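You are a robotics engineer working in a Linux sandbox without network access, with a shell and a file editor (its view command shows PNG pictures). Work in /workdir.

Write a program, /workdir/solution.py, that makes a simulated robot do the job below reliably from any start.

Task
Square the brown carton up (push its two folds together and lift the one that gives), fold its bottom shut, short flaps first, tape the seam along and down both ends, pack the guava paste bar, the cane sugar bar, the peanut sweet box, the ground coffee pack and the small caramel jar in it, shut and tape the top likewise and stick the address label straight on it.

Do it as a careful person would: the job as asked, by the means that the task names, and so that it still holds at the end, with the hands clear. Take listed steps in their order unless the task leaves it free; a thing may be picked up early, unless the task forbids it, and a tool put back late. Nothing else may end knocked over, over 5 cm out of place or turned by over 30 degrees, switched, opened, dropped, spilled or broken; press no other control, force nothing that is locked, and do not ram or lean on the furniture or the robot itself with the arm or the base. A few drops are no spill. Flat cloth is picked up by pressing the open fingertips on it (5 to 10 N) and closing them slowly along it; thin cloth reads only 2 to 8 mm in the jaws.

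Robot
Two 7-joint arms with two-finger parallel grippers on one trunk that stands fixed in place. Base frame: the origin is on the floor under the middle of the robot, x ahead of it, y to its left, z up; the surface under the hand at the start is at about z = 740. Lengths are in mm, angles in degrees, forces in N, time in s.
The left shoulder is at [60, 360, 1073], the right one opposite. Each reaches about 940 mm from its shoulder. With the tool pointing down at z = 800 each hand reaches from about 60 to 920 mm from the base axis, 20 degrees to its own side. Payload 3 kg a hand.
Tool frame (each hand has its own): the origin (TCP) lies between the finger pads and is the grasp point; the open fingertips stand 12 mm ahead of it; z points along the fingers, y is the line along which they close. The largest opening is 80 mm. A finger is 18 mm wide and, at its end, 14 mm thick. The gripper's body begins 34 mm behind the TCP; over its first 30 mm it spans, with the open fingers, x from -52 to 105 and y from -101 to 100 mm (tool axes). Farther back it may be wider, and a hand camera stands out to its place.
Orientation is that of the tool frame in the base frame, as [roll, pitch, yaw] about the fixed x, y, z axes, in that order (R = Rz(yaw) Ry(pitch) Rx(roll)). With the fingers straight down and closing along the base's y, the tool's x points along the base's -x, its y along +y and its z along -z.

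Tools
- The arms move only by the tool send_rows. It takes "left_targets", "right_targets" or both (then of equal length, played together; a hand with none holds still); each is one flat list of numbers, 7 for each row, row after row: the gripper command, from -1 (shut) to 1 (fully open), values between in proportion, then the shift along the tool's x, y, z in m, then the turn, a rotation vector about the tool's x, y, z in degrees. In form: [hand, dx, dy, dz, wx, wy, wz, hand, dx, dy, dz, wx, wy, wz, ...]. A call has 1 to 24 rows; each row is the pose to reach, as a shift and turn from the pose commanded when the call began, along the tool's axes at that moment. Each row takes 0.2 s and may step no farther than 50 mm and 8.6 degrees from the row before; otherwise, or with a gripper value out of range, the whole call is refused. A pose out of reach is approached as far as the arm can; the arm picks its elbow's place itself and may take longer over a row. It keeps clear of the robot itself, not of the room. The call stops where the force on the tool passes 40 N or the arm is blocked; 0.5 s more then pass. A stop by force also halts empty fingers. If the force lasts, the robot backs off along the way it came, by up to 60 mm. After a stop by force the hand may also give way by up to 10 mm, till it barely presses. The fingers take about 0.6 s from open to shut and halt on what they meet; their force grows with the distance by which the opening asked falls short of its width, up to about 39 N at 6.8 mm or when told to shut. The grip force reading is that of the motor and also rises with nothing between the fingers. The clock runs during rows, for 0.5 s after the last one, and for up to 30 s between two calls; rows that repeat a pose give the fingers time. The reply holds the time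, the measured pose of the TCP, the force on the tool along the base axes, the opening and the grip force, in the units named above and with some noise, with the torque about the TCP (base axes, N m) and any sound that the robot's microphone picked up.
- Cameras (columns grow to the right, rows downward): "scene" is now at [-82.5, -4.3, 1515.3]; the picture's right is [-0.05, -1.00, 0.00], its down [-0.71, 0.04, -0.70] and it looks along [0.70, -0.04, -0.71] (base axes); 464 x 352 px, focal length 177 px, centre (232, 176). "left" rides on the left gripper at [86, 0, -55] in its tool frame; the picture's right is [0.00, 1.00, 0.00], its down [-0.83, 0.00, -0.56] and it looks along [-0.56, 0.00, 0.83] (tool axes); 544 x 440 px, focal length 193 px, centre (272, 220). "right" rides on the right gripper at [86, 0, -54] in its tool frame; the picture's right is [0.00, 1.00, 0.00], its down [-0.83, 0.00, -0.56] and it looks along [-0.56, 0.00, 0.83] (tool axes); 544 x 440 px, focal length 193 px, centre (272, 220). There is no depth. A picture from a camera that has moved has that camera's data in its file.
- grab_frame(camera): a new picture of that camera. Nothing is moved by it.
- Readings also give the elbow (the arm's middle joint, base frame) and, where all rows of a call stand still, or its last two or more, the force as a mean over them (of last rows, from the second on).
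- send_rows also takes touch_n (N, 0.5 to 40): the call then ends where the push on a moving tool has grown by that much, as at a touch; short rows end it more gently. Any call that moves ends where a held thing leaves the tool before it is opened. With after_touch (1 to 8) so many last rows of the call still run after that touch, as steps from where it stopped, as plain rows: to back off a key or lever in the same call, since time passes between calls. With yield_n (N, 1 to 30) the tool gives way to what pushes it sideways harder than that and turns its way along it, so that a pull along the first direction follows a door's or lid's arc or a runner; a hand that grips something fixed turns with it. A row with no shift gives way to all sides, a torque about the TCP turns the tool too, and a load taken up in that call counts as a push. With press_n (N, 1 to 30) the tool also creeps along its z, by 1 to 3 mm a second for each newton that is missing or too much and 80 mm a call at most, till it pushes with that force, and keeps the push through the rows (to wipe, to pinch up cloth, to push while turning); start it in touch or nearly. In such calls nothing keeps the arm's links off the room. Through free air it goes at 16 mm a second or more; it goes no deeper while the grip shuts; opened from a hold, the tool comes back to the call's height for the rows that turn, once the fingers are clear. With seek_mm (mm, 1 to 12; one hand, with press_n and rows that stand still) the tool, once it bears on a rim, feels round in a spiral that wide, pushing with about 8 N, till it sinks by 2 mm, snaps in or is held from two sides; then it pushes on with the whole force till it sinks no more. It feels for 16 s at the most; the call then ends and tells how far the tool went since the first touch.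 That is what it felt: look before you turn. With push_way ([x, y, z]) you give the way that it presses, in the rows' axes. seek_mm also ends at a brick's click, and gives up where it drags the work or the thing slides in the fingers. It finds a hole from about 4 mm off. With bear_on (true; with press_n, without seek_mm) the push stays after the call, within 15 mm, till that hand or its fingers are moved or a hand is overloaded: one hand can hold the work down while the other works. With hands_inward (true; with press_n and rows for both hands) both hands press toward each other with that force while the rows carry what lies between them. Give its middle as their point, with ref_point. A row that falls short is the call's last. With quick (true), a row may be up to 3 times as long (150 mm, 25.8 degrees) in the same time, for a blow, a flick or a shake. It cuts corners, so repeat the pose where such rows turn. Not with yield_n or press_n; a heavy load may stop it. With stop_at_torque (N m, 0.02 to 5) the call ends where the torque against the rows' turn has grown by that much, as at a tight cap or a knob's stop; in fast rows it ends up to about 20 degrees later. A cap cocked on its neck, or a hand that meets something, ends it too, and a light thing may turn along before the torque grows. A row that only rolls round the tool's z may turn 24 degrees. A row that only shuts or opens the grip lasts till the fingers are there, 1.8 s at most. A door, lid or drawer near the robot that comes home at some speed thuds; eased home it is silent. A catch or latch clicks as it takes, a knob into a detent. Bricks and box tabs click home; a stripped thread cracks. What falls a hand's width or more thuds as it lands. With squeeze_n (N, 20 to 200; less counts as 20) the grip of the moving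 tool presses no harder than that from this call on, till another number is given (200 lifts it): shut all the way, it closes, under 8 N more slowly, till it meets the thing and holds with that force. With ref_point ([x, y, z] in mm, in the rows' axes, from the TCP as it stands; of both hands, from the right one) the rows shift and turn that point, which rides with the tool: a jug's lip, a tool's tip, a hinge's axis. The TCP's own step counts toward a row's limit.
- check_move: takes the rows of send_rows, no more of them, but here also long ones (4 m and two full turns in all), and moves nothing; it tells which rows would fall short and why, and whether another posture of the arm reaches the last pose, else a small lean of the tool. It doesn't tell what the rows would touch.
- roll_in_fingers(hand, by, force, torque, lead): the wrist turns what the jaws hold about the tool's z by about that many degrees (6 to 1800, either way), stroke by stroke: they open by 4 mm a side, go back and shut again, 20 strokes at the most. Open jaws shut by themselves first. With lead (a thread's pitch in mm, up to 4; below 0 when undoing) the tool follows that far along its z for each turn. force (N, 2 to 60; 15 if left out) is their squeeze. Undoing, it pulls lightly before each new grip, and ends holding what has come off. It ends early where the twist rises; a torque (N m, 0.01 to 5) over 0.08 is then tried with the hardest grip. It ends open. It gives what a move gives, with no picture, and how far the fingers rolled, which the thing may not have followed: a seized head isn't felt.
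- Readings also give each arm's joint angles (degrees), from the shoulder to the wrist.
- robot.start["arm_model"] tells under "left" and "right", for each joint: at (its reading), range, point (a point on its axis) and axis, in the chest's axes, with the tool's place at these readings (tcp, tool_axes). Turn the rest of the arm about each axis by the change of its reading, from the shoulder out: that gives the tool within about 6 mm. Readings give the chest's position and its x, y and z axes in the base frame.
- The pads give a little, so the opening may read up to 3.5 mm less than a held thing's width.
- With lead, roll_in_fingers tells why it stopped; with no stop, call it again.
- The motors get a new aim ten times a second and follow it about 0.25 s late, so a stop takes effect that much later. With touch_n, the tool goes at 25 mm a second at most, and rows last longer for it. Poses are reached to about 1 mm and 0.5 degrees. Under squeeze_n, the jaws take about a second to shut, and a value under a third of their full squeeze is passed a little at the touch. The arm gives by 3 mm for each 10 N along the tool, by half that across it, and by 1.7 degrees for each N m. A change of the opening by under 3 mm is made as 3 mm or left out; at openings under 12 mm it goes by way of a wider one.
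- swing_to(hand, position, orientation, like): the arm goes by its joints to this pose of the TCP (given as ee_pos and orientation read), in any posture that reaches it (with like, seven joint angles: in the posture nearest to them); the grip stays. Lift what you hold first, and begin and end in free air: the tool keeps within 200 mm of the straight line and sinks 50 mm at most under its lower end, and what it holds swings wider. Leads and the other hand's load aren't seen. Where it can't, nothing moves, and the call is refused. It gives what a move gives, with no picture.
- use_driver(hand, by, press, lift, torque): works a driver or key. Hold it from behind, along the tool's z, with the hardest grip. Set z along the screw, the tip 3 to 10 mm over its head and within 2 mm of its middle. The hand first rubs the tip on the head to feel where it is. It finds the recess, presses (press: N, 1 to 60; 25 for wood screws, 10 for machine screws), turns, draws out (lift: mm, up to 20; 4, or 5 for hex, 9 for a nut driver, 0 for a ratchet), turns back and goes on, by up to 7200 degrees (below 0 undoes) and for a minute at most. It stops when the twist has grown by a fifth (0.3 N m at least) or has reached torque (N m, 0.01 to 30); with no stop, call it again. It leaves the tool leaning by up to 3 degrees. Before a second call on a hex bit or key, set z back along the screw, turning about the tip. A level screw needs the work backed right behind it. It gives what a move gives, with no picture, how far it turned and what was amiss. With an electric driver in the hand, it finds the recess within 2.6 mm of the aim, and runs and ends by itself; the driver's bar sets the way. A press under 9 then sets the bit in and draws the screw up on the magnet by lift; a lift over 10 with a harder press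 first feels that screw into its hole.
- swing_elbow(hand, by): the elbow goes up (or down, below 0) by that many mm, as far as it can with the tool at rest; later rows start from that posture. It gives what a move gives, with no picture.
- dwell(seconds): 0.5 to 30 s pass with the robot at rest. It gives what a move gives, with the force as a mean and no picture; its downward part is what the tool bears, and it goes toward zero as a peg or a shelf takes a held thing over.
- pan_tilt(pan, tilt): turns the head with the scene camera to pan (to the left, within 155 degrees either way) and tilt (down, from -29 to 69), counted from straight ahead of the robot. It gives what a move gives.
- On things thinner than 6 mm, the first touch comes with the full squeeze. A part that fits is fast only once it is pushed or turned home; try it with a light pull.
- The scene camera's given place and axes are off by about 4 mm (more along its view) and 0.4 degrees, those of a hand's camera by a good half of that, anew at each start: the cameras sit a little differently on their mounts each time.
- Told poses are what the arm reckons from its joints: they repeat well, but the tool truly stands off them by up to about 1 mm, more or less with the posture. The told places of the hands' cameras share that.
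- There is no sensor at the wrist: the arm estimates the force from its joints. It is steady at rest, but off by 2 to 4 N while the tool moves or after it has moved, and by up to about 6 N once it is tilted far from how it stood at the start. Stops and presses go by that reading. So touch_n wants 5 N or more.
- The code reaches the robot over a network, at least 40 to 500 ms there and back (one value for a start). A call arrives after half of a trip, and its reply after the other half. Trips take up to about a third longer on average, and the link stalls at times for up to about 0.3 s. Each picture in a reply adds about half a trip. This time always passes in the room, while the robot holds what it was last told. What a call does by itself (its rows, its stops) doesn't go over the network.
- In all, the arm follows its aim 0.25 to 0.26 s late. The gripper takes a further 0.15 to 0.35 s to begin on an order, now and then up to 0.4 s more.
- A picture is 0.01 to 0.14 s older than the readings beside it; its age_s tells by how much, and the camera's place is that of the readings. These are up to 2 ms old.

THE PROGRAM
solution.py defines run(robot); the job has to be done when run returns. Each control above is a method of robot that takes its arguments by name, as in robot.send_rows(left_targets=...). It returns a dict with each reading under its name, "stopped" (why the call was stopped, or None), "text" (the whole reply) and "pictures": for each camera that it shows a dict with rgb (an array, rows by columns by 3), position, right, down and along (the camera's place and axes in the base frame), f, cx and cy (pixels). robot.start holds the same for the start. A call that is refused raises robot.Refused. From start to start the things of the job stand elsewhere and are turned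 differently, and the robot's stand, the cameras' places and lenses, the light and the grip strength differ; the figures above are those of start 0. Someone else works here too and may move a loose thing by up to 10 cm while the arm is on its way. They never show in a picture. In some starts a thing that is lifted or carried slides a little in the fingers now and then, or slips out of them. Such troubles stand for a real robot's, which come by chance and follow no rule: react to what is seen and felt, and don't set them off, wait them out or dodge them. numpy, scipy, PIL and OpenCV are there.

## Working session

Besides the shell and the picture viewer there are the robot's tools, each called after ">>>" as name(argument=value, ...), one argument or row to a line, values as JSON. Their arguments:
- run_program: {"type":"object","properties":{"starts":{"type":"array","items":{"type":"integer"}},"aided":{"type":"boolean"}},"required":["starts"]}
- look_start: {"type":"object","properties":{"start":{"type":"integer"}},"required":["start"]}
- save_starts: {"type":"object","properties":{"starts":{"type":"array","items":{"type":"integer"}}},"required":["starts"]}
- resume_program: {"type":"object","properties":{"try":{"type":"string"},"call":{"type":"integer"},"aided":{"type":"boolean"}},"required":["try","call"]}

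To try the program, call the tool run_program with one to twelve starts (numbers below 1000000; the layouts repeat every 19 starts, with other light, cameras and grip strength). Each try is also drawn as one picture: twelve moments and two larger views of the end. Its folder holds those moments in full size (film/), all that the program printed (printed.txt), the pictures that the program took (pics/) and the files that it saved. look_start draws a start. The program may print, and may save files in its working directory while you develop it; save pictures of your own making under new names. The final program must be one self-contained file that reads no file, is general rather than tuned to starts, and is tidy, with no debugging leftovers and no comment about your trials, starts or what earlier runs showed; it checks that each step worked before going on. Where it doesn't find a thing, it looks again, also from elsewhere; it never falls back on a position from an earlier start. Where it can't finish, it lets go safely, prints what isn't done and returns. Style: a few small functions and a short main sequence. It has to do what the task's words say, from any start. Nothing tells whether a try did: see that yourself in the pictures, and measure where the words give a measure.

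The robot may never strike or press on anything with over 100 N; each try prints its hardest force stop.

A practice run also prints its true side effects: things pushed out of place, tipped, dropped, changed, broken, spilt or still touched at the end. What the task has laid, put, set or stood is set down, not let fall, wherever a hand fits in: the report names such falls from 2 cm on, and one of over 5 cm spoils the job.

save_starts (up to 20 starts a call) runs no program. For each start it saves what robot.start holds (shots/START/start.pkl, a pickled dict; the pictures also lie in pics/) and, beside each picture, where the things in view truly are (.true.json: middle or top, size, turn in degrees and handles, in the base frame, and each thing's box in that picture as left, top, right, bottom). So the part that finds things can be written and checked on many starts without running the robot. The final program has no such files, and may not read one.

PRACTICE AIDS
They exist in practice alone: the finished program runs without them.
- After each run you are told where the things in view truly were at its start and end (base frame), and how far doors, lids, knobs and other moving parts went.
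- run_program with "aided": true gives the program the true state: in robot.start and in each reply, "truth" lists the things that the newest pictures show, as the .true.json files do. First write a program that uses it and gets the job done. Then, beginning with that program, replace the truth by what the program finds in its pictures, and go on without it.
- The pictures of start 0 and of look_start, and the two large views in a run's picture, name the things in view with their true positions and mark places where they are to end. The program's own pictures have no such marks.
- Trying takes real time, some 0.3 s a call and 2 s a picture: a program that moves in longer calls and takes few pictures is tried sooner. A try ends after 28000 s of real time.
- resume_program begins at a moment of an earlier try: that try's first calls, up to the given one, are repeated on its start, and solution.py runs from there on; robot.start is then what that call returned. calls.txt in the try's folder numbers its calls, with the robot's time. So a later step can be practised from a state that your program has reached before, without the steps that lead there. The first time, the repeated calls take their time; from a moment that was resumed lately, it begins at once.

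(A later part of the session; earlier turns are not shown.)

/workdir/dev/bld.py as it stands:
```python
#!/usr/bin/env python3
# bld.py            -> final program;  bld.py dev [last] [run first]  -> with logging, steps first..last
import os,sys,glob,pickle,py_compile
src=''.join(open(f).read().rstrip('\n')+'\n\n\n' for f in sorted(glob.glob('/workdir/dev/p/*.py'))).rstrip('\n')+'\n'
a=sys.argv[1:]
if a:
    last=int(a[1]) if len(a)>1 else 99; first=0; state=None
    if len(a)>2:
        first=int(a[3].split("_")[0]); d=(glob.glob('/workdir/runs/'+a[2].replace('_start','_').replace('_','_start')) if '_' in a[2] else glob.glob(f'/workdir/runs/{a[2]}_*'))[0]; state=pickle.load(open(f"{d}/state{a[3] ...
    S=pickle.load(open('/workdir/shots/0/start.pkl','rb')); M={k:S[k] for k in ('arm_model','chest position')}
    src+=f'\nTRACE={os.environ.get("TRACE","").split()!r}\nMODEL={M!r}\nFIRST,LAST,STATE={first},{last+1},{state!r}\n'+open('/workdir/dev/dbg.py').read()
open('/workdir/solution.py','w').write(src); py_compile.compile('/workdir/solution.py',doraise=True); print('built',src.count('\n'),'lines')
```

```bash
cd /workdir/dev; cat p/j_label.py; grep -n "def tape_near_end" -A45 p/*.py | cut -d- -f3- | head -90
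```

```text
# ---------------------------------------------------------------- the label

BESIDE_SEAM = -42.0


def along_label(way, slope, aside):
    """Pointing along a level direction and down by slope, one finger above the other, the wrist swung aside."""
    c, s = cs(slope)
    return frame(c * way - s * Z, np.cross(Z, way)) @ turn(Y, aside)


def take_label(bench):
    """Pinch the end that overhangs the feeder and peel the label off. Gives how far the wrist is aside."""
    bench.park("left")
    bench.find(LABEL)
    label = bench.things[LABEL]
    aside = np.interp(label.yaw - bearing(label.at(0, 0, 0) - SHOULDERS["right"]), (-10, 46), (48, 16))
    p, R, opening = bench.approach("right", LABEL, lambda label: (
        label.at(-50.5, 0, 86), along_label(heading(label.yaw), 40, aside), 30), [-25, 20, 0, 115, 80, 55, -14])
    back = -37 * heading(bench.things[LABEL].yaw)
    bench.move(right=[(p + back + 60 * Z, R), (p + back,)])
    bench.move(right=(p,), step=8)
    bench.move(right=[(p + 9 * Z,)] + [(p + 9 * Z, R, 0)] * 6)
    bench.shift("right", 18 * Z, step=6)
    bench.move(right=[(p + 0.2 * back + 77 * Z,), (p + back + 140 * Z,)], step=9)
    bench.shift("right", 100 * Z)
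    return aside


def lay_label(bench, aside):
    """Lay the label from its free end on, until the pinched end stands upright and its bend squares it to the hand.

    Barely open, so that it cannot spring away, the fingers slide down that end and press the label on.
    The front finger then holds it down while the one that it sticks to opens.
    """
    carton = bench.carton

    def held(u, z, slope=55, swung=aside, opening=0):
        R = along_label(carton.u, slope, swung)
        return carton.at(u, BESIDE_SEAM, z) + opening / 2 * R[:, 1], R, opening

    bench.swing("right", vec(640, -300, 1080), down(-Y))
    bench.swing("right", *held(0, 200)[:2], [-5, 17, 38, 120, -100, 22, -120])
    bench.move(right=held(0, 109), step=10)
    bench.move(right=[held(2, 99), held(-26, 79), held(-41, 55), held(-43, 43)], step=5)
    bench.move(right=[held(-36, 41, 72), held(-27, 42, 90)], step=3, swivel=3)
    bench.move(right=[held(-27, 42, 90, aside, 5)] * 4 + [held(-30, 21, 93, min(aside, 28), 5)], step=3, swivel=3)
    bench.press("right", 8, -Z, rows=7)
    p, R, _ = bench.aim["right"]
    bench.move(right=[(p - back * carton.u, R, 9 + 2 * back) for back in (*range(0, 32, 2), 32, 32)])
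    bench.shift("right", 120 * Z, step=10)


def over_label(bench):
    bench.swing("right", bench.carton.at(48, BESIDE_SEAM, 150), down(-bench.carton.u))


def label_on_top(bench):
    """The label as the right hand sees it lying on the carton, or None."""
    over_label(bench)
    x, y, z = bench.carton.at(0, BESIDE_SEAM, 2)
    guess = Thing(x, y, bench.carton.yaw, Form([PAPER._replace(middle=(z - TABLE) * Z)]))
    label, share = fit_thing(bench.view("right"), LABEL, guess)
    return label if share > 0.85 else None


def place_label(bench):
    aside = take_label(bench)
    for _ in range(3):
        lay_label(bench, aside)
        bench.grip("right", 0)  # its glue may have kept it on the lower finger
        if label_on_top(bench):
            return
    raise Failed("the label is not on the carton")


def press_label_on(bench):
    """Dab it all over, since rubbing would drag the carton along."""
    carton = bench.carton
    over_label(bench)
    for opening, first in ((10, 47), (44, -47)):
        for u in np.linspace(first, -first, 6):
            bench.move(right=[(carton.at(u, BESIDE_SEAM, 24), down(-carton.u), opening)] * 2)
            bench.press("right", 8, -Z, rows=7)
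            bench.shift("right", 12 * Z)
    bench.shift("right", 120 * Z)
    label = label_on_top(bench)
    require(label and abs(label.yaw - carton.yaw) < 6, "the label does not lie straight on the carton")


p/g_tape.py:247:def tape_near_end(bench, roller, wall):
    """Hop round the edge, roll down the near wall and tip the blade into the tape."""
    carton = bench.carton
    roller.go((wall + 15, 19, -4), (wall - 1, 17, -35), (wall - 9, 6, -58), (wall - 9, -3, -80), step=12)
    roller.go(*[(wall + 9, -3, -80)] * 3, (wall + 9, -41, -80), step=4)
    bench.sounds.clear()
    roller.go((wall + 5, -41, -55), (wall + 4, -41, -43))
    for depth in range(7, 24, 4):
        if "snap" not in bench.sounds:
            roller.go((wall + depth, -41, -43))
    roller.go((wall - 15, -41, -55))
    bench.move(right=[roller.way(wall - 20, 50, -70), (carton.at(-130, -130, 100), turn(Z, carton.yaw) @ GUN_TO_TOOL)])
    release(bench)


def taped(views, carton, u, z):
    """The share of these places along the seam that some view shows in a deeper colour than the card beside them."""
    points = np.array([[carton.at(*place) for place in np.broadcast(u, w, z)] for w in (-10, 10, -48, 48)])
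    depths = [view.sample(view.tints[..., 0] + view.tints[..., 1], points) for view in views]
    return np.any([depth[:2].min(0) > depth[2:].max(0) + 0.1 for depth in depths], axis=0).mean()


def check_tape(bench):
    """Look from all four sides, since the tape's gloss hides it from some."""
    carton = bench.measure_carton(near=90, far=90, left=90, right=90)
    views = [bench.view(hand) for hand in SIDES]
    for hand, side in SIDES.items():
        bench.swing(hand, carton.at(-side * 130, 0, 100), down(-side * carton.u, -5))
        views.append(bench.view(hand))
        require(taped(views[-1:], carton, -side * (END + 2), steps(-14, -34, 2)) > 0.8, "an end is not taped")
    require(taped(views, carton, steps(-108, 108, 6), 3) > 0.94, "the seam is not taped")


def tape_shut(bench):
    lay_out_for_taping(bench)
    bench.swing("left", bench.carton.at(-70, 150, 170), down(-bench.carton.u, -10))
    take_gun(bench)
    roller = Roller(bench)
    wall = tape_far_end(bench, roller) - 2 * END - 27
    tape_seam(bench, roller, wall)
    tape_near_end(bench, roller, wall)
    stand = gun_stand(bench, bench.around(GUN))
    try:
        put_gun_down(bench, stand)
    except Failed:
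        let_go(bench)
```

```bash
cd /workdir/dev; ./bld.py; rm -rf p_170; cp -r p p_170
```

```text
built 1656 lines
```

>>> run_program(
  starts=[187,189,190,191,196,197,198,201,207,211,214,202],
)

```text
start 187: the program ran to its end; ended at 1229 s after 621 calls; force stops 1, the hardest at 40 N; side effects: none; picture: runs/170_start187/film.png
truly, at the start (base frame, mm): brown carton middle [683.0, 55.0, 742.0], turned -86.0 degrees; guava paste bar middle [630.0, 424.0, 756.0], turned 46.0 degrees; brown carton inside top [639.0, 52.0, 828.0], turned -86.0 degrees; cane sugar bar middle [720.0, 303.0, 754.0], turned -178.0 degrees; peanut sweet box middle [870.0, 240.0, 757.0], turned 106.0 degrees; ground coffee pack middle [594.0, 288.0, 759.0], turned -52.0 degrees; small caramel jar middle [847.0, 346.0, 770.0], turned 140.0 degrees; address label middle [715.0, -531.0, 815.0], turned -100.0 degrees; brown carton back bottom flap middle [602.0, -121.0, 752.0], turned to 0.0 degrees (shut 90.0, open 0.0); brown carton back wall middle [695.0, -115.0, 752.0], turned to 178.0 degrees (shut 90.0, open 0.0); brown carton back top flap middle [789.0, -108.0, 752.0], turned to 0.0 degrees (shut 90.0, open 0.0); brown carton front bottom flap middle [590.0, 48.0, 742.0], turned to 0.0 degrees (shut 90.0, open 0.0); brown carton left bottom flap middle [591.0, 83.0, 749.0], turned to 0.0 degrees (shut 90.0, open 0.0); brown carton left wall middle [681.0, 90.0, 749.0], turned to 2.0 degrees (shut 90.0, open 0.0); brown carton front top flap middle [777.0, 62.0, 742.0], turned to 0.0 degrees (shut 90.0, open 0.0); brown carton left top flap middle [770.0, 96.0, 749.0], turned to 0.0 degrees (shut 90.0, open 0.0)
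truly, at the end (base frame, mm): brown carton middle [561.0, -85.0, 792.0], turned 138.0 degrees; address label middle [588.0, -50.0, 845.0], turned -131.0 degrees; brown carton left top flap middle [677.0, -73.0, 839.0], turned to 90.0 degrees (shut 90.0, open 0.0); red tape gun middle [765.0, -346.0, 769.0], turned -12.0 degrees; brown carton front top flap middle [590.0, -53.0, 843.0], turned to 90.2 degrees (shut 90.0, open 0.0); brown carton left wall middle [710.0, -102.0, 792.0], turned to 89.9 degrees (shut 90.0, open 0.0); brown carton right top flap middle [561.0, 32.0, 839.0], turned to 90.0 degrees (shut 90.0, open 0.0); label feeder middle [741.0, -535.0, 777.0], turned -100.0 degrees; brown carton back top flap middle [648.0, 12.0, 843.0], turned to 90.3 degrees (shut 90.0, open 0.0); brown carton right wall middle [529.0, 61.0, 792.0], turned to 89.9 degrees (shut 90.0, open 0.0); brown carton back wall middle [677.0, 44.0, 792.0], turned to 90.1 degrees (shut 90.0, open 0.0)
truly, parts that move: brown carton back bottom flap turns from 90 (shut) to 0 (open) degrees: 0 at the start, -89.5 to 90.3 on the way, 90 at the end; brown carton back wall turns from 90 (shut) to 0 (open) degrees: 178 at the start, 45 to 178 on the way, 90.1 at the end; brown carton back top flap turns from 90 (shut) to 0 (open) degrees: 0 at the start, -108.7 to 90.3 on the way, 90.3 at the end; brown carton front bottom flap turns from 90 (shut) to 0 (open) degrees: 0 at the start, -109.1 to 90.3 on the way, 90 at the end; brown carton left bottom flap turns from 90 (shut) to 0 (open) degrees: 0 at the start, 0 to 124.1 on the way, 89.7 at the end; brown carton left wall turns from 90 (shut) to 0 (open) degrees: 2 at the start, 2 to 135 on the way, 89.9 at the end; brown carton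 front top flap turns from 90 (shut) to 0 (open) degrees: 0 at the start, -89.8 to 90.3 on the way, 90.2 at the end; brown carton left top flap turns from 90 (shut) to 0 (open) degrees: 0 at the start, -100 to 125.6 on the way, 90 at the end
Trouble at 'lay the label on it': a pose was out of reach
Trouble at 'lay the label on it': the arm finds no way there
Trouble at 'lay the label on it': stopped in row 3 (right hand): the force on the tool passed its limit at 40 N (the readings are from after the stop); the commanded pose is now the measured one
Trouble at 'lay the label on it': the arm finds no way there
Trouble at 'lay the label on it': the arm finds no way there
Trouble at 'lay the label on it': the arm finds no way there
Trouble at 'lay the label on it': the arm finds no way there
Trouble at 'lay the label on it': the arm finds no way there
Not done: lay the label on it; press the label on; put the gun back

start 189: the program ran to its end; ended at 1129 s after 569 calls; force stops 0; side effects: none; picture: runs/170_start189/film.png
truly, at the start (base frame, mm): brown carton middle [663.0, 72.0, 742.0], turned -87.0 degrees; guava paste bar middle [610.0, 280.0, 756.0], turned -88.0 degrees; brown carton inside top [619.0, 70.0, 828.0], turned -87.0 degrees; cane sugar bar middle [705.0, 280.0, 754.0], turned -88.0 degrees; peanut sweet box middle [867.0, 281.0, 757.0], turned 126.0 degrees; ground coffee pack middle [736.0, 390.0, 759.0], turned 148.0 degrees; small caramel jar middle [571.0, 403.0, 770.0], turned -113.0 degrees; address label middle [695.0, -485.0, 815.0], turned -90.0 degrees; brown carton back bottom flap middle [577.0, -102.0, 752.0], turned to 0.0 degrees (shut 90.0, open 0.0); brown carton front bottom flap middle [570.0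, 68.0, 742.0], turned to 0.0 degrees (shut 90.0, open 0.0); brown carton left bottom flap middle [572.0, 103.0, 749.0], turned to 0.0 degrees (shut 90.0, open 0.0); brown carton back wall middle [671.0, -98.0, 752.0], turned to 178.0 degrees (shut 90.0, open 0.0); brown carton left wall middle [662.0, 107.0, 749.0], turned to 2.0 degrees (shut 90.0, open 0.0)
truly, at the end (base frame, mm): brown carton middle [571.0, -95.0, 792.0], turned 135.0 degrees; address label middle [601.0, -59.0, 845.0], turned -135.0 degrees; red tape gun middle [725.0, -317.0, 769.0], turned 2.0 degrees; brown carton left top flap middle [688.0, -89.0, 839.0], turned to 89.9 degrees (shut 90.0, open 0.0); brown carton front top flap middle [602.0, -65.0, 843.0], turned to 90.1 degrees (shut 90.0, open 0.0); label feeder middle [721.0, -485.0, 777.0], turned -90.0 degrees; brown carton left wall middle [718.0, -119.0, 792.0], turned to 89.6 degrees (shut 90.0, open 0.0); brown carton right top flap middle [576.0, 22.0, 839.0], turned to 89.9 degrees (shut 90.0, open 0.0); brown carton back top flap middle [663.0, -2.0, 843.0], turned to 90.0 degrees (shut 90.0, open 0.0); brown carton right wall middle [546.0, 53.0, 792.0], turned to 89.6 degrees (shut 90.0, open 0.0); brown carton back wall middle [693.0, 28.0, 792.0], turned to 90.4 degrees (shut 90.0, open 0.0)
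truly, parts that move: brown carton back bottom flap turns from 90 (shut) to 0 (open) degrees: 0 at the start, -89.4 to 90.3 on the way, 90 at the end; brown carton front bottom flap turns from 90 (shut) to 0 (open) degrees: 0 at the start, -110.4 to 90.3 on the way, 90 at the end; brown carton left bottom flap turns from 90 (shut) to 0 (open) degrees: 0 at the start, 0 to 122.7 on the way, 89.7 at the end; brown carton back wall turns from 90 (shut) to 0 (open) degrees: 178 at the start, 45 to 178 on the way, 90.4 at the end; brown carton left wall turns from 90 (shut) to 0 (open) degrees: 2 at the start, 2 to 135 on the way, 89.6 at the end; brown carton left top flap turns from 90 (shut) to 0 (open) degrees: 0 at the start, -100.3 to 125 on the way, 89.9 at the end; brown carton back top flap turns from 90 (shut) to 0 (open) degrees: 0 at the start, -109.1 to 90.3 on the way, 90 at the end; brown carton right bottom flap turns from 90 (shut) to 0 (open) degrees: -0 at the start, -0 to 124.3 on the way, 89.7 at the end
Trouble at 'pack the ground coffee pack': it slipped out of the fingers
Trouble at 'tape the top': it slipped out of the fingers

start 190: the program ran to its end; ended at 1306 s after 671 calls; force stops 2, the hardest at 40 N; side effects: none; picture: runs/170_start190/film.png
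truly, at the start (base frame, mm): brown carton middle [710.0, 75.0, 742.0], turned -90.0 degrees; guava paste bar middle [575.0, 258.0, 756.0], turned -54.0 degrees; brown carton inside top [665.0, 75.0, 828.0], turned -90.0 degrees; cane sugar bar middle [755.0, 309.0, 754.0], turned -83.0 degrees; peanut sweet box middle [847.0, 295.0, 757.0], turned 52.0 degrees; ground coffee pack middle [794.0, 488.0, 759.0], turned 75.0 degrees; small caramel jar middle [665.0, 386.0, 770.0], turned -84.0 degrees; address label middle [695.0, -485.0, 815.0], turned -90.0 degrees; brown carton back bottom flap middle [616.0, -95.0, 752.0], turned to 0.0 degrees (shut 90.0, open 0.0); brown carton front bottom flap middle [616.0, 75.0, 742.0], turned to 0.0 degrees (shut 90.0, open 0.0); brown carton left bottom flap middle [620.0, 110.0, 749.0], turned to 0.0 degrees (shut 90.0, open 0.0); brown carton back wall middle [710.0, -95.0, 752.0], turned to 178.0 degrees (shut 90.0, open 0.0); brown carton left wall middle [710.0, 110.0, 749.0], turned to 2.0 degrees (shut 90.0, open 0.0); brown carton back top flap middle [804.0, -95.0, 752.0], turned to 0.0 degrees (shut 90.0, open 0.0); brown carton front top flap middle [804.0, 75.0, 742.0], turned to 0.0 degrees (shut 90.0, open 0.0); red tape gun middle [724.0, -316.0, 769.0], turned 2.0 degrees
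truly, at the end (base frame, mm): brown carton middle [562.0, -86.0, 792.0], turned 132.0 degrees; address label middle [589.0, -55.0, 845.0], turned -138.0 degrees; red tape gun middle [723.0, -316.0, 769.0], turned 2.0 degrees; brown carton left top flap middle [676.0, -84.0, 839.0], turned to 89.9 degrees (shut 90.0, open 0.0); label feeder middle [721.0, -485.0, 777.0], turned -90.0 degrees; brown carton front top flap middle [594.0, -57.0, 843.0], turned to 90.2 degrees (shut 90.0, open 0.0); brown carton left wall middle [707.0, -115.0, 792.0], turned to 87.9 degrees (shut 90.0, open 0.0); brown carton right top flap middle [573.0, 34.0, 839.0], turned to 89.9 degrees (shut 90.0, open 0.0); brown carton right wall middle [542.0, 65.0, 792.0], turned to 87.9 degrees (shut 90.0, open 0.0); brown carton back top flap middle [655.0, 6.0, 843.0], turned to 90.0 degrees (shut 90.0, open 0.0); brown carton back wall middle [687.0, 35.0, 792.0], turned to 92.1 degrees (shut 90.0, open 0.0)
truly, parts that move: brown carton back bottom flap turns from 90 (shut) to 0 (open) degrees: 0 at the start, -91 to 90.3 on the way, 90 at the end; brown carton front bottom flap turns from 90 (shut) to 0 (open) degrees: 0 at the start, -108.4 to 90.3 on the way, 90 at the end; brown carton left bottom flap turns from 90 (shut) to 0 (open) degrees: 0 at the start, 0 to 127.8 on the way, 89.7 at the end; brown carton back wall turns from 90 (shut) to 0 (open) degrees: 178 at the start, 45 to 178 on the way, 92.1 at the end; brown carton left wall turns from 90 (shut) to 0 (open) degrees: 2 at the start, 2 to 135 on the way, 87.9 at the end; brown carton back top flap turns from 90 (shut) to 0 (open) degrees: 0 at the start, -109.9 to 90.3 on the way, 90 at the end; brown carton front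 top flap turns from 90 (shut) to 0 (open) degrees: 0 at the start, -89.4 to 90.3 on the way, 90.2 at the end; brown carton right bottom flap turns from 90 (shut) to 0 (open) degrees: -0 at the start, -0 to 123.8 on the way, 89.7 at the end
Trouble at 'pack the cane sugar bar': something is in the way of the fingers
Trouble at 'pack the cane sugar bar': it slipped out of the fingers
Trouble at 'pack the cane sugar bar': it slipped out of the fingers
Trouble at 'lay the label on it': stopped in row 4 (right hand): the force on the tool passed its limit at 40 N (the readings are from after the stop); the commanded pose is now the measured one
Trouble at 'lay the label on it': stopped in row 3 (right hand): the force on the tool passed its limit at 40 N (the readings are from after the stop); the commanded pose is now the measured one

start 191: the program ran to its end; ended at 1153 s after 559 calls; force stops 4, the hardest at 41 N; side effects: none; picture: runs/170_start191/film.png
truly, at the start (base frame, mm): guava paste bar middle [700.0, 299.0, 756.0], turned 13.0 degrees; brown carton inside top [632.0, 38.0, 828.0], turned -84.0 degrees; cane sugar bar middle [581.0, 307.0, 754.0], turned 30.0 degrees; peanut sweet box middle [703.0, 540.0, 757.0], turned 98.0 degrees; ground coffee pack middle [857.0, 242.0, 759.0], turned 94.0 degrees; small caramel jar middle [581.0, 513.0, 770.0], turned -90.0 degrees; address label middle [728.0, -510.0, 815.0], turned -105.0 degrees; brown carton back bottom flap middle [600.0, -136.0, 752.0], turned to 0.0 degrees (shut 90.0, open 0.0); brown carton back wall middle [694.0, -127.0, 752.0], turned to 178.0 degrees (shut 90.0, open 0.0); brown carton front bottom flap middle [583.0, 33.0, 742.0], turned to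 0.0 degrees (shut 90.0, open 0.0); brown carton left bottom flap middle [584.0, 69.0, 749.0], turned to 0.0 degrees (shut 90.0, open 0.0); brown carton left wall middle [673.0, 77.0, 749.0], turned to 2.0 degrees (shut 90.0, open 0.0); brown carton back top flap middle [787.0, -117.0, 752.0], turned to 0.0 degrees (shut 90.0, open 0.0); brown carton front top flap middle [770.0, 52.0, 742.0], turned to 0.0 degrees (shut 90.0, open 0.0); brown carton left top flap middle [763.0, 86.0, 749.0], turned to 0.0 degrees (shut 90.0, open 0.0); red tape gun middle [803.0, -305.0, 769.0], turned -5.0 degrees
truly, at the end (base frame, mm): brown carton middle [563.0, -85.0, 792.0], turned 139.0 degrees; address label middle [591.0, -46.0, 845.0], turned -132.0 degrees; brown carton left top flap middle [677.0, -71.0, 839.0], turned to 89.9 degrees (shut 90.0, open 0.0); brown carton front top flap middle [592.0, -52.0, 843.0], turned to 90.1 degrees (shut 90.0, open 0.0); red tape gun middle [802.0, -306.0, 769.0], turned -6.0 degrees; brown carton left wall middle [710.0, -98.0, 792.0], turned to 87.9 degrees (shut 90.0, open 0.0); label feeder middle [754.0, -517.0, 777.0], turned -105.0 degrees; brown carton right top flap middle [560.0, 35.0, 839.0], turned to 89.9 degrees (shut 90.0, open 0.0); brown carton back top flap middle [645.0, 17.0, 843.0], turned to 90.0 degrees (shut 90.0, open 0.0); brown carton right wall middle [527.0, 63.0, 792.0], turned to 87.9 degrees (shut 90.0, open 0.0); brown carton back wall middle [674.0, 49.0, 792.0], turned to 92.1 degrees (shut 90.0, open 0.0)
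truly, parts that move: brown carton back bottom flap turns from 90 (shut) to 0 (open) degrees: 0 at the start, -89.6 to 90.3 on the way, 90 at the end; brown carton back wall turns from 90 (shut) to 0 (open) degrees: 178 at the start, 45 to 178 on the way, 92.1 at the end; brown carton front bottom flap turns from 90 (shut) to 0 (open) degrees: 0 at the start, -108.7 to 90.3 on the way, 90 at the end; brown carton left bottom flap turns from 90 (shut) to 0 (open) degrees: 0 at the start, 0 to 124.8 on the way, 89.7 at the end; brown carton left wall turns from 90 (shut) to 0 (open) degrees: 2 at the start, 2 to 135 on the way, 87.9 at the end; brown carton back top flap turns from 90 (shut) to 0 (open) degrees: 0 at the start, -108.3 to 90.3 on the way, 90 at the end; brown carton front top flap turns from 90 (shut) to 0 (open) degrees: 0 at the start, -89.7 to 90.3 on the way, 90.1 at the end; brown carton left top flap turns from 90 (shut) to 0 (open) degrees: 0 at the start, -99.1 to 126.8 on the way, 89.9 at the end
Trouble at 'square the carton up': stopped in row 7 (left hand): the force on the tool passed its limit at 40 N (the readings are from after the stop); the commanded pose is now the measured one
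Trouble at 'square the carton up': stopped in row 6 (left hand): the force on the tool passed its limit at 40 N (the readings are from after the stop); the commanded pose is now the measured one
Trouble at 'square the carton up': stopped in row 7 (left hand): the force on the tool passed its limit at 40 N (the readings are from after the stop); the commanded pose is now the measured one
Trouble at 'square the carton up': stopped in row 6 (left hand): the force on the tool passed its limit at 41 N (the readings are from after the stop); the commanded pose is now the measured one

start 196: the program ran to its end; ended at 1217 s after 497 calls; force stops 0; side effects: none; picture: runs/170_start196/film.png
truly, at the start (base frame, mm): brown carton middle [676.0, 15.0, 742.0], turned -80.0 degrees; guava paste bar middle [622.0, 216.0, 756.0], turned 133.0 degrees; brown carton inside top [632.0, 7.0, 828.0], turned -80.0 degrees; cane sugar bar middle [860.0, 263.0, 754.0], turned -134.0 degrees; peanut sweet box middle [738.0, 280.0, 757.0], turned -119.0 degrees; ground coffee pack middle [865.0, 412.0, 759.0], turned 116.0 degrees; small caramel jar middle [680.0, 434.0, 770.0], turned -130.0 degrees; address label middle [674.0, -577.0, 815.0], turned -70.0 degrees; brown carton back bottom flap middle [614.0, -169.0, 752.0], turned to 0.0 degrees (shut 90.0, open 0.0); brown carton back wall middle [707.0, -152.0, 752.0], turned to 178.0 degrees (shut 90.0, open 0.0); red tape gun middle [739.0, -374.0, 769.0], turned 0.0 degrees; brown carton back top flap middle [799.0, -135.0, 752.0], turned to 0.0 degrees (shut 90.0, open 0.0); brown carton front bottom flap middle [583.0, -2.0, 742.0], turned to 0.0 degrees (shut 90.0, open 0.0); brown carton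 left bottom flap middle [581.0, 33.0, 749.0], turned to 0.0 degrees (shut 90.0, open 0.0); brown carton left wall middle [669.0, 50.0, 749.0], turned to 2.0 degrees (shut 90.0, open 0.0); brown carton front top flap middle [768.0, 32.0, 742.0], turned to 0.0 degrees (shut 90.0, open 0.0)
truly, at the end (base frame, mm): brown carton middle [559.0, -81.0, 792.0], turned 134.0 degrees; address label middle [591.0, -46.0, 845.0], turned -134.0 degrees; red tape gun middle [744.0, -377.0, 769.0], turned -2.0 degrees; brown carton left top flap middle [673.0, -75.0, 839.0], turned to 89.8 degrees (shut 90.0, open 0.0); brown carton front top flap middle [590.0, -51.0, 843.0], turned to 90.1 degrees (shut 90.0, open 0.0); brown carton left wall middle [704.0, -105.0, 792.0], turned to 87.9 degrees (shut 90.0, open 0.0); brown carton right top flap middle [565.0, 39.0, 839.0], turned to 89.8 degrees (shut 90.0, open 0.0); label feeder middle [698.0, -568.0, 777.0], turned -70.0 degrees; brown carton back top flap middle [648.0, 14.0, 843.0], turned to 90.0 degrees (shut 90.0, open 0.0); brown carton right wall middle [534.0, 69.0, 792.0], turned to 87.9 degrees (shut 90.0, open 0.0); brown carton back wall middle [679.0, 45.0, 792.0], turned to 92.1 degrees (shut 90.0, open 0.0)
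truly, parts that move: brown carton back bottom flap turns from 90 (shut) to 0 (open) degrees: 0 at the start, -89.9 to 90.3 on the way, 90 at the end; brown carton back wall turns from 90 (shut) to 0 (open) degrees: 178 at the start, 45 to 178 on the way, 92.1 at the end; brown carton back top flap turns from 90 (shut) to 0 (open) degrees: 0 at the start, -109.3 to 90.3 on the way, 90 at the end; brown carton front bottom flap turns from 90 (shut) to 0 (open) degrees: 0 at the start, -108.9 to 90.3 on the way, 90 at the end; brown carton left bottom flap turns from 90 (shut) to 0 (open) degrees: 0 at the start, 0 to 125 on the way, 89.7 at the end; brown carton left wall turns from 90 (shut) to 0 (open) degrees: 2 at the start, 2 to 135 on the way, 87.9 at the end; brown carton front top flap turns from 90 (shut) to 0 (open) degrees: 0 at the start, -89.4 to 90.3 on the way, 90.1 at the end; brown carton left top flap turns from 90 (shut) to 0 (open) degrees: 0 at the start, -98.7 to 124.3 on the way, 89.8 at the end

start 197: the program ran to its end; ended at 1368 s after 674 calls; force stops 0; side effects: none; picture: runs/170_start197/film.png
truly, at the start (base frame, mm): guava paste bar middle [609.0, 428.0, 756.0], turned 155.0 degrees; brown carton inside top [680.0, 166.0, 828.0], turned -99.0 degrees; cane sugar bar middle [720.0, 357.0, 754.0], turned -85.0 degrees; peanut sweet box middle [840.0, 366.0, 757.0], turned -103.0 degrees; ground coffee pack middle [904.0, 495.0, 759.0], turned -53.0 degrees; small caramel jar middle [737.0, 530.0, 770.0], turned -31.0 degrees; address label middle [705.0, -370.0, 815.0], turned -115.0 degrees; brown carton back bottom flap middle [605.0, 5.0, 752.0], turned to 0.0 degrees (shut 90.0, open 0.0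); brown carton left bottom flap middle [640.0, 207.0, 749.0], turned to 0.0 degrees (shut 90.0, open 0.0); brown carton front bottom flap middle [631.0, 173.0, 742.0], turned to 0.0 degrees (shut 90.0, open 0.0); brown carton back wall middle [698.0, -9.0, 752.0], turned to 178.0 degrees (shut 90.0, open 0.0)
truly, at the end (base frame, mm): brown carton middle [566.0, -9.0, 792.0], turned 140.0 degrees; address label middle [591.0, 33.0, 845.0], turned -129.0 degrees; label feeder middle [729.0, -381.0, 777.0], turned -115.0 degrees; brown carton right top flap middle [560.0, 111.0, 839.0], turned to 89.9 degrees (shut 90.0, open 0.0); brown carton back top flap middle [645.0, 95.0, 843.0], turned to 90.1 degrees (shut 90.0, open 0.0); red tape gun middle [713.0, -221.0, 769.0], turned -20.0 degrees; brown carton back wall middle [673.0, 128.0, 792.0], turned to 92.0 degrees (shut 90.0, open 0.0); brown carton right wall middle [526.0, 138.0, 792.0], turned to 88.0 degrees (shut 90.0, open 0.0); brown carton front top flap middle [594.0, 24.0, 843.0], turned to 90.2 degrees (shut 90.0, open 0.0); brown carton left top flap middle [679.0, 8.0, 839.0], turned to 89.9 degrees (shut 90.0, open 0.0); brown carton left wall middle [713.0, -19.0, 792.0], turned to 88.0 degrees (shut 90.0, open 0.0)
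truly, parts that move: brown carton back bottom flap turns from 90 (shut) to 0 (open) degrees: 0 at the start, -89.8 to 90.3 on the way, 90 at the end; brown carton left bottom flap turns from 90 (shut) to 0 (open) degrees: 0 at the start, 0 to 123.6 on the way, 89.7 at the end; brown carton front bottom flap turns from 90 (shut) to 0 (open) degrees: 0 at the start, -109.5 to 90.3 on the way, 90 at the end; brown carton back wall turns from 90 (shut) to 0 (open) degrees: 178 at the start, 45 to 178 on the way, 92 at the end; brown carton left wall turns from 90 (shut) to 0 (open) degrees: 2 at the start, 2 to 135 on the way, 88 at the end; brown carton left top flap turns from 90 (shut) to 0 (open) degrees: 0 at the start, -99.7 to 124.3 on the way, 89.9 at the end; brown carton front top flap turns from 90 (shut) to 0 (open) degrees: 0 at the start, -89.4 to 90.3 on the way, 90.2 at the end; brown carton right wall turns from 90 (shut) to 0 (open) degrees: 2 at the start, 2 to 135 on the way, 88 at the end
Trouble at 'lay the label on it': a pose was out of reach
Trouble at 'lay the label on it': the arm finds no way there
Trouble at 'lay the label on it': the arm finds no way there
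Trouble at 'lay the label on it': the arm finds no way there
Trouble at 'lay the label on it': the arm finds no way there
Trouble at 'lay the label on it': the arm finds no way there
Trouble at 'lay the label on it': the arm finds no way there
Trouble at 'lay the label on it': the arm finds no way there
Not done: lay the label on it; press the label on; put the gun back

start 198: the program ran to its end; ended at 1065 s after 521 calls; force stops 0; side effects: none; picture: runs/170_start198/film.png
truly, at the start (base frame, mm): guava paste bar middle [616.0, 301.0, 756.0], turned -99.0 degrees; brown carton inside top [639.0, 63.0, 828.0], turned -75.0 degrees; cane sugar bar middle [697.0, 403.0, 754.0], turned 104.0 degrees; peanut sweet box middle [918.0, 271.0, 757.0], turned 93.0 degrees; ground coffee pack middle [830.0, 305.0, 759.0], turned -80.0 degrees; small caramel jar middle [715.0, 301.0, 770.0], turned -162.0 degrees; address label middle [880.0, -528.0, 815.0], turned -54.0 degrees; brown carton back bottom flap middle [636.0, -114.0, 752.0], turned to 0.0 degrees (shut 90.0, open 0.0); brown carton back wall middle [727.0, -89.0, 752.0], turned to 178.0 degrees (shut 90.0, open 0.0); brown carton front bottom flap middle [592.0, 50.0, 742.0], turned to 0.0 degrees (shut 90.0, open 0.0); brown carton left bottom flap middle [586.0, 85.0, 749.0], turned to 0.0 degrees (shut 90.0, open 0.0); brown carton back top flap middle [817.0, -65.0, 752.0], turned to 0.0 degrees (shut 90.0, open 0.0); brown carton left wall middle [673.0, 109.0, 749.0], turned to 2.0 degrees (shut 90.0, open 0.0); red tape gun middle [803.0, -317.0, 769.0], turned 2.0 degrees; brown carton front top flap middle [773.0, 99.0, 742.0], turned to 0.0 degrees (shut 90.0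, open 0.0); brown carton left top flap middle [760.0, 132.0, 749.0], turned to 0.0 degrees (shut 90.0, open 0.0)
truly, at the end (base frame, mm): brown carton middle [576.0, -97.0, 792.0], turned 140.0 degrees; address label middle [612.0, -67.0, 845.0], turned -130.0 degrees; brown carton left top flap middle [692.0, -82.0, 839.0], turned to 89.9 degrees (shut 90.0, open 0.0); brown carton front top flap middle [604.0, -64.0, 843.0], turned to 90.2 degrees (shut 90.0, open 0.0); brown carton left wall middle [725.0, -109.0, 792.0], turned to 89.5 degrees (shut 90.0, open 0.0); red tape gun middle [805.0, -315.0, 769.0], turned 1.0 degrees; brown carton right top flap middle [573.0, 21.0, 839.0], turned to 89.9 degrees (shut 90.0, open 0.0); brown carton back top flap middle [660.0, 3.0, 843.0], turned to 90.0 degrees (shut 90.0, open 0.0); brown carton right wall middle [540.0, 49.0, 792.0], turned to 89.5 degrees (shut 90.0, open 0.0); brown carton back wall middle [688.0, 36.0, 792.0], turned to 90.5 degrees (shut 90.0, open 0.0)
truly, parts that move: brown carton back bottom flap turns from 90 (shut) to 0 (open) degrees: 0 at the start, -89.7 to 90.3 on the way, 90 at the end; brown carton back wall turns from 90 (shut) to 0 (open) degrees: 178 at the start, 45 to 178 on the way, 90.5 at the end; brown carton front bottom flap turns from 90 (shut) to 0 (open) degrees: 0 at the start, -108.6 to 90.3 on the way, 90 at the end; brown carton left bottom flap turns from 90 (shut) to 0 (open) degrees: 0 at the start, 0 to 129.1 on the way, 89.7 at the end; brown carton back top flap turns from 90 (shut) to 0 (open) degrees: 0 at the start, -108.7 to 90.3 on the way, 90 at the end; brown carton left wall turns from 90 (shut) to 0 (open) degrees: 2 at the start, 2 to 135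 on the way, 89.5 at the end; brown carton front top flap turns from 90 (shut) to 0 (open) degrees: 0 at the start, -89.9 to 90.3 on the way, 90.2 at the end; brown carton left top flap turns from 90 (shut) to 0 (open) degrees: 0 at the start, -100.4 to 127.6 on the way, 89.9 at the end

start 201: the program ran to its end; ended at 1725 s after 841 calls; force stops 0; side effects: none; picture: runs/170_start201/film.png
truly, at the start (base frame, mm): brown carton middle [744.0, 53.0, 742.0], turned -93.0 degrees; guava paste bar middle [605.0, 365.0, 756.0], turned 52.0 degrees; brown carton inside top [699.0, 56.0, 828.0], turned -93.0 degrees; cane sugar bar middle [720.0, 366.0, 754.0], turned -170.0 degrees; peanut sweet box middle [710.0, 478.0, 757.0], turned 5.0 degrees; ground coffee pack middle [904.0, 438.0, 759.0], turned -96.0 degrees; small caramel jar middle [844.0, 301.0, 770.0], turned 30.0 degrees; address label middle [737.0, -493.0, 815.0], turned -110.0 degrees; brown carton back bottom flap middle [640.0, -111.0, 752.0], turned to 0.0 degrees (shut 90.0, open 0.0); brown carton back wall middle [734.0, -117.0, 752.0], turned to 178.0 degrees (shut 90.0, open 0.0); red tape gun middle [743.0, -320.0, 769.0], turned -1.0 degrees; brown carton back top flap middle [828.0, -122.0, 752.0], turned to 0.0 degrees (shut 90.0, open 0.0); brown carton left bottom flap middle [656.0, 93.0, 749.0], turned to 0.0 degrees (shut 90.0, open 0.0); brown carton front bottom flap middle [650.0, 59.0, 742.0], turned to 0.0 degrees (shut 90.0, open 0.0)
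truly, at the end (base frame, mm): brown carton middle [564.0, -88.0, 792.0], turned 135.0 degrees; address label middle [595.0, -50.0, 846.0], turned -135.0 degrees; red tape gun middle [746.0, -325.0, 769.0], turned -13.0 degrees; brown carton left top flap middle [680.0, -82.0, 839.0], turned to 89.9 degrees (shut 90.0, open 0.0); brown carton front top flap middle [595.0, -58.0, 843.0], turned to 90.2 degrees (shut 90.0, open 0.0); brown carton left wall middle [711.0, -112.0, 792.0], turned to 89.3 degrees (shut 90.0, open 0.0); label feeder middle [761.0, -502.0, 777.0], turned -110.0 degrees; brown carton right top flap middle [570.0, 30.0, 839.0], turned to 89.9 degrees (shut 90.0, open 0.0); brown carton back top flap middle [655.0, 5.0, 843.0], turned to 90.1 degrees (shut 90.0, open 0.0); brown carton right wall middle [539.0, 60.0, 792.0], turned to 89.3 degrees (shut 90.0, open 0.0); brown carton back wall middle [686.0, 36.0, 792.0], turned to 90.7 degrees (shut 90.0, open 0.0)
truly, parts that move: brown carton back bottom flap turns from 90 (shut) to 0 (open) degrees: 0 at the start, -90 to 90.3 on the way, 90 at the end; brown carton back wall turns from 90 (shut) to 0 (open) degrees: 178 at the start, 45 to 178 on the way, 90.7 at the end; brown carton back top flap turns from 90 (shut) to 0 (open) degrees: 0 at the start, -109.4 to 90.3 on the way, 90.1 at the end; brown carton left bottom flap turns from 90 (shut) to 0 (open) degrees: 0 at the start, 0 to 125.6 on the way, 89.7 at the end; brown carton front bottom flap turns from 90 (shut) to 0 (open) degrees: 0 at the start, -108.4 to 90.3 on the way, 90 at the end; brown carton left wall turns from 90 (shut) to 0 (open) degrees: 2 at the start, 2 to 135 on the way, 89.3 at the end; brown carton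 left top flap turns from 90 (shut) to 0 (open) degrees: 0 at the start, -99 to 126.6 on the way, 89.9 at the end; brown carton front top flap turns from 90 (shut) to 0 (open) degrees: 0 at the start, -89.3 to 90.3 on the way, 90.2 at the end
Trouble at 'pack the ground coffee pack': something is in the way of the fingers
Trouble at 'lay the label on it': a pose was out of reach
Trouble at 'lay the label on it': the address label does not stay in its place
Trouble at 'lay the label on it': the address label does not stay in its place
Trouble at 'lay the label on it': a pose was out of reach
Trouble at 'lay the label on it': the address label does not stay in its place
Trouble at 'lay the label on it': a pose was out of reach
Trouble at 'lay the label on it': the address label does not stay in its place
Trouble at 'lay the label on it': the address label does not stay in its place
Not done: lay the label on it; press the label on; put the gun back

start 207: the program ran to its end; ended at 1296 s after 622 calls; force stops 8, the hardest at 45 N; side effects: none; picture: runs/170_start207/film.png
truly, at the start (base frame, mm): guava paste bar middle [888.0, 256.0, 756.0], turned 135.0 degrees; brown carton inside top [665.0, 75.0, 828.0], turned -90.0 degrees; cane sugar bar middle [648.0, 271.0, 754.0], turned -12.0 degrees; peanut sweet box middle [821.0, 438.0, 757.0], turned -116.0 degrees; ground coffee pack middle [712.0, 410.0, 759.0], turned -14.0 degrees; small caramel jar middle [658.0, 490.0, 770.0], turned -168.0 degrees; address label middle [695.0, -485.0, 815.0], turned -90.0 degrees; brown carton back wall middle [710.0, -95.0, 752.0], turned to 178.0 degrees (shut 90.0, open 0.0); brown carton back bottom flap middle [616.0, -95.0, 752.0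], turned to 0.0 degrees (shut 90.0, open 0.0); brown carton back top flap middle [804.0, -95.0, 752.0], turned to 0.0 degrees (shut 90.0, open 0.0); red tape gun middle [724.0, -316.0, 769.0], turned 2.0 degrees; brown carton left bottom flap middle [620.0, 110.0, 749.0], turned to 0.0 degrees (shut 90.0, open 0.0); brown carton front bottom flap middle [616.0, 75.0, 742.0], turned to 0.0 degrees (shut 90.0, open 0.0); brown carton left wall middle [710.0, 110.0, 749.0], turned to 2.0 degrees (shut 90.0, open 0.0); brown carton front top flap middle [804.0, 75.0, 742.0], turned to 0.0 degrees (shut 90.0, open 0.0); brown carton left top flap middle [800.0, 110.0, 749.0], turned to 0.0 degrees (shut 90.0, open 0.0)
truly, at the end (base frame, mm): brown carton middle [512.0, -98.0, 792.0], turned 117.0 degrees; guava paste bar middle [614.0, -122.0, 763.0], turned 22.0 degrees; ground coffee pack middle [614.0, -45.0, 796.0], turned -154.0 degrees; small caramel jar middle [548.0, -77.0, 773.0], turned -21.0 degrees; address label middle [695.0, -485.0, 815.0], turned -90.0 degrees; brown carton left top flap middle [622.0, -127.0, 840.0], turned to 88.9 degrees (shut 90.0, open 0.0); brown carton front top flap middle [542.0, -83.0, 871.0], turned to 50.5 degrees (shut 90.0, open 0.0); brown carton left wall middle [643.0, -165.0, 792.0], turned to 87.8 degrees (shut 90.0, open 0.0); red tape gun middle [723.0, -303.0, 769.0], turned -11.0 degrees; label feeder middle [721.0, -485.0, 777.0], turned -90.0 degrees; brown carton back top flap middle [669.0, -12.0, 886.0], turned to -6.7 degrees (shut 90.0, open 0.0); brown carton left bottom flap middle [622.0, -127.0, 745.0], turned to 89.7 degrees (shut 90.0, open 0.0); brown carton right top flap middle [554.0, 15.0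, 842.0], turned to 85.6 degrees (shut 90.0, open 0.0); brown carton right wall middle [533.0, 53.0, 792.0], turned to 87.8 degrees (shut 90.0, open 0.0); brown carton back wall middle [664.0, -14.0, 792.0], turned to 92.2 degrees (shut 90.0, open 0.0)
truly, parts that move: brown carton back wall turns from 90 (shut) to 0 (open) degrees: 178 at the start, 45 to 178 on the way, 92.2 at the end; brown carton back bottom flap turns from 90 (shut) to 0 (open) degrees: 0 at the start, -91.2 to 90.3 on the way, 90 at the end; brown carton back top flap turns from 90 (shut) to 0 (open) degrees: 0 at the start, -108.3 to 89.1 on the way, -6.7 at the end; brown carton left bottom flap turns from 90 (shut) to 0 (open) degrees: 0 at the start, 0 to 128.1 on the way, 89.7 at the end; brown carton front bottom flap turns from 90 (shut) to 0 (open) degrees: 0 at the start, -108.3 to 90.3 on the way, 90 at the end; brown carton left wall turns from 90 (shut) to 0 (open) degrees: 2 at the start, 2 to 135 on the way, 87.8 at the end; brown carton front top flap turns from 90 (shut) to 0 (open) degrees: 0 at the start, -90.9 to 90.3 on the way, 50.5 at the end; brown carton left top flap turns from 90 (shut) to 0 (open) degrees: 0 at the start, -99.8 to 125.4 on the way, 88.9 at the end
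Trouble at 'square the carton up': stopped in row 7 (right hand): the force on the tool passed its limit at 40 N (the readings are from after the stop); the commanded pose is now the measured one
Trouble at 'tape the top': it slipped out of the fingers
Trouble at 'tape the top': stopped in row 4 (right hand): the force on the tool passed its limit at 40 N (the readings are from after the stop); the commanded pose is now the measured one
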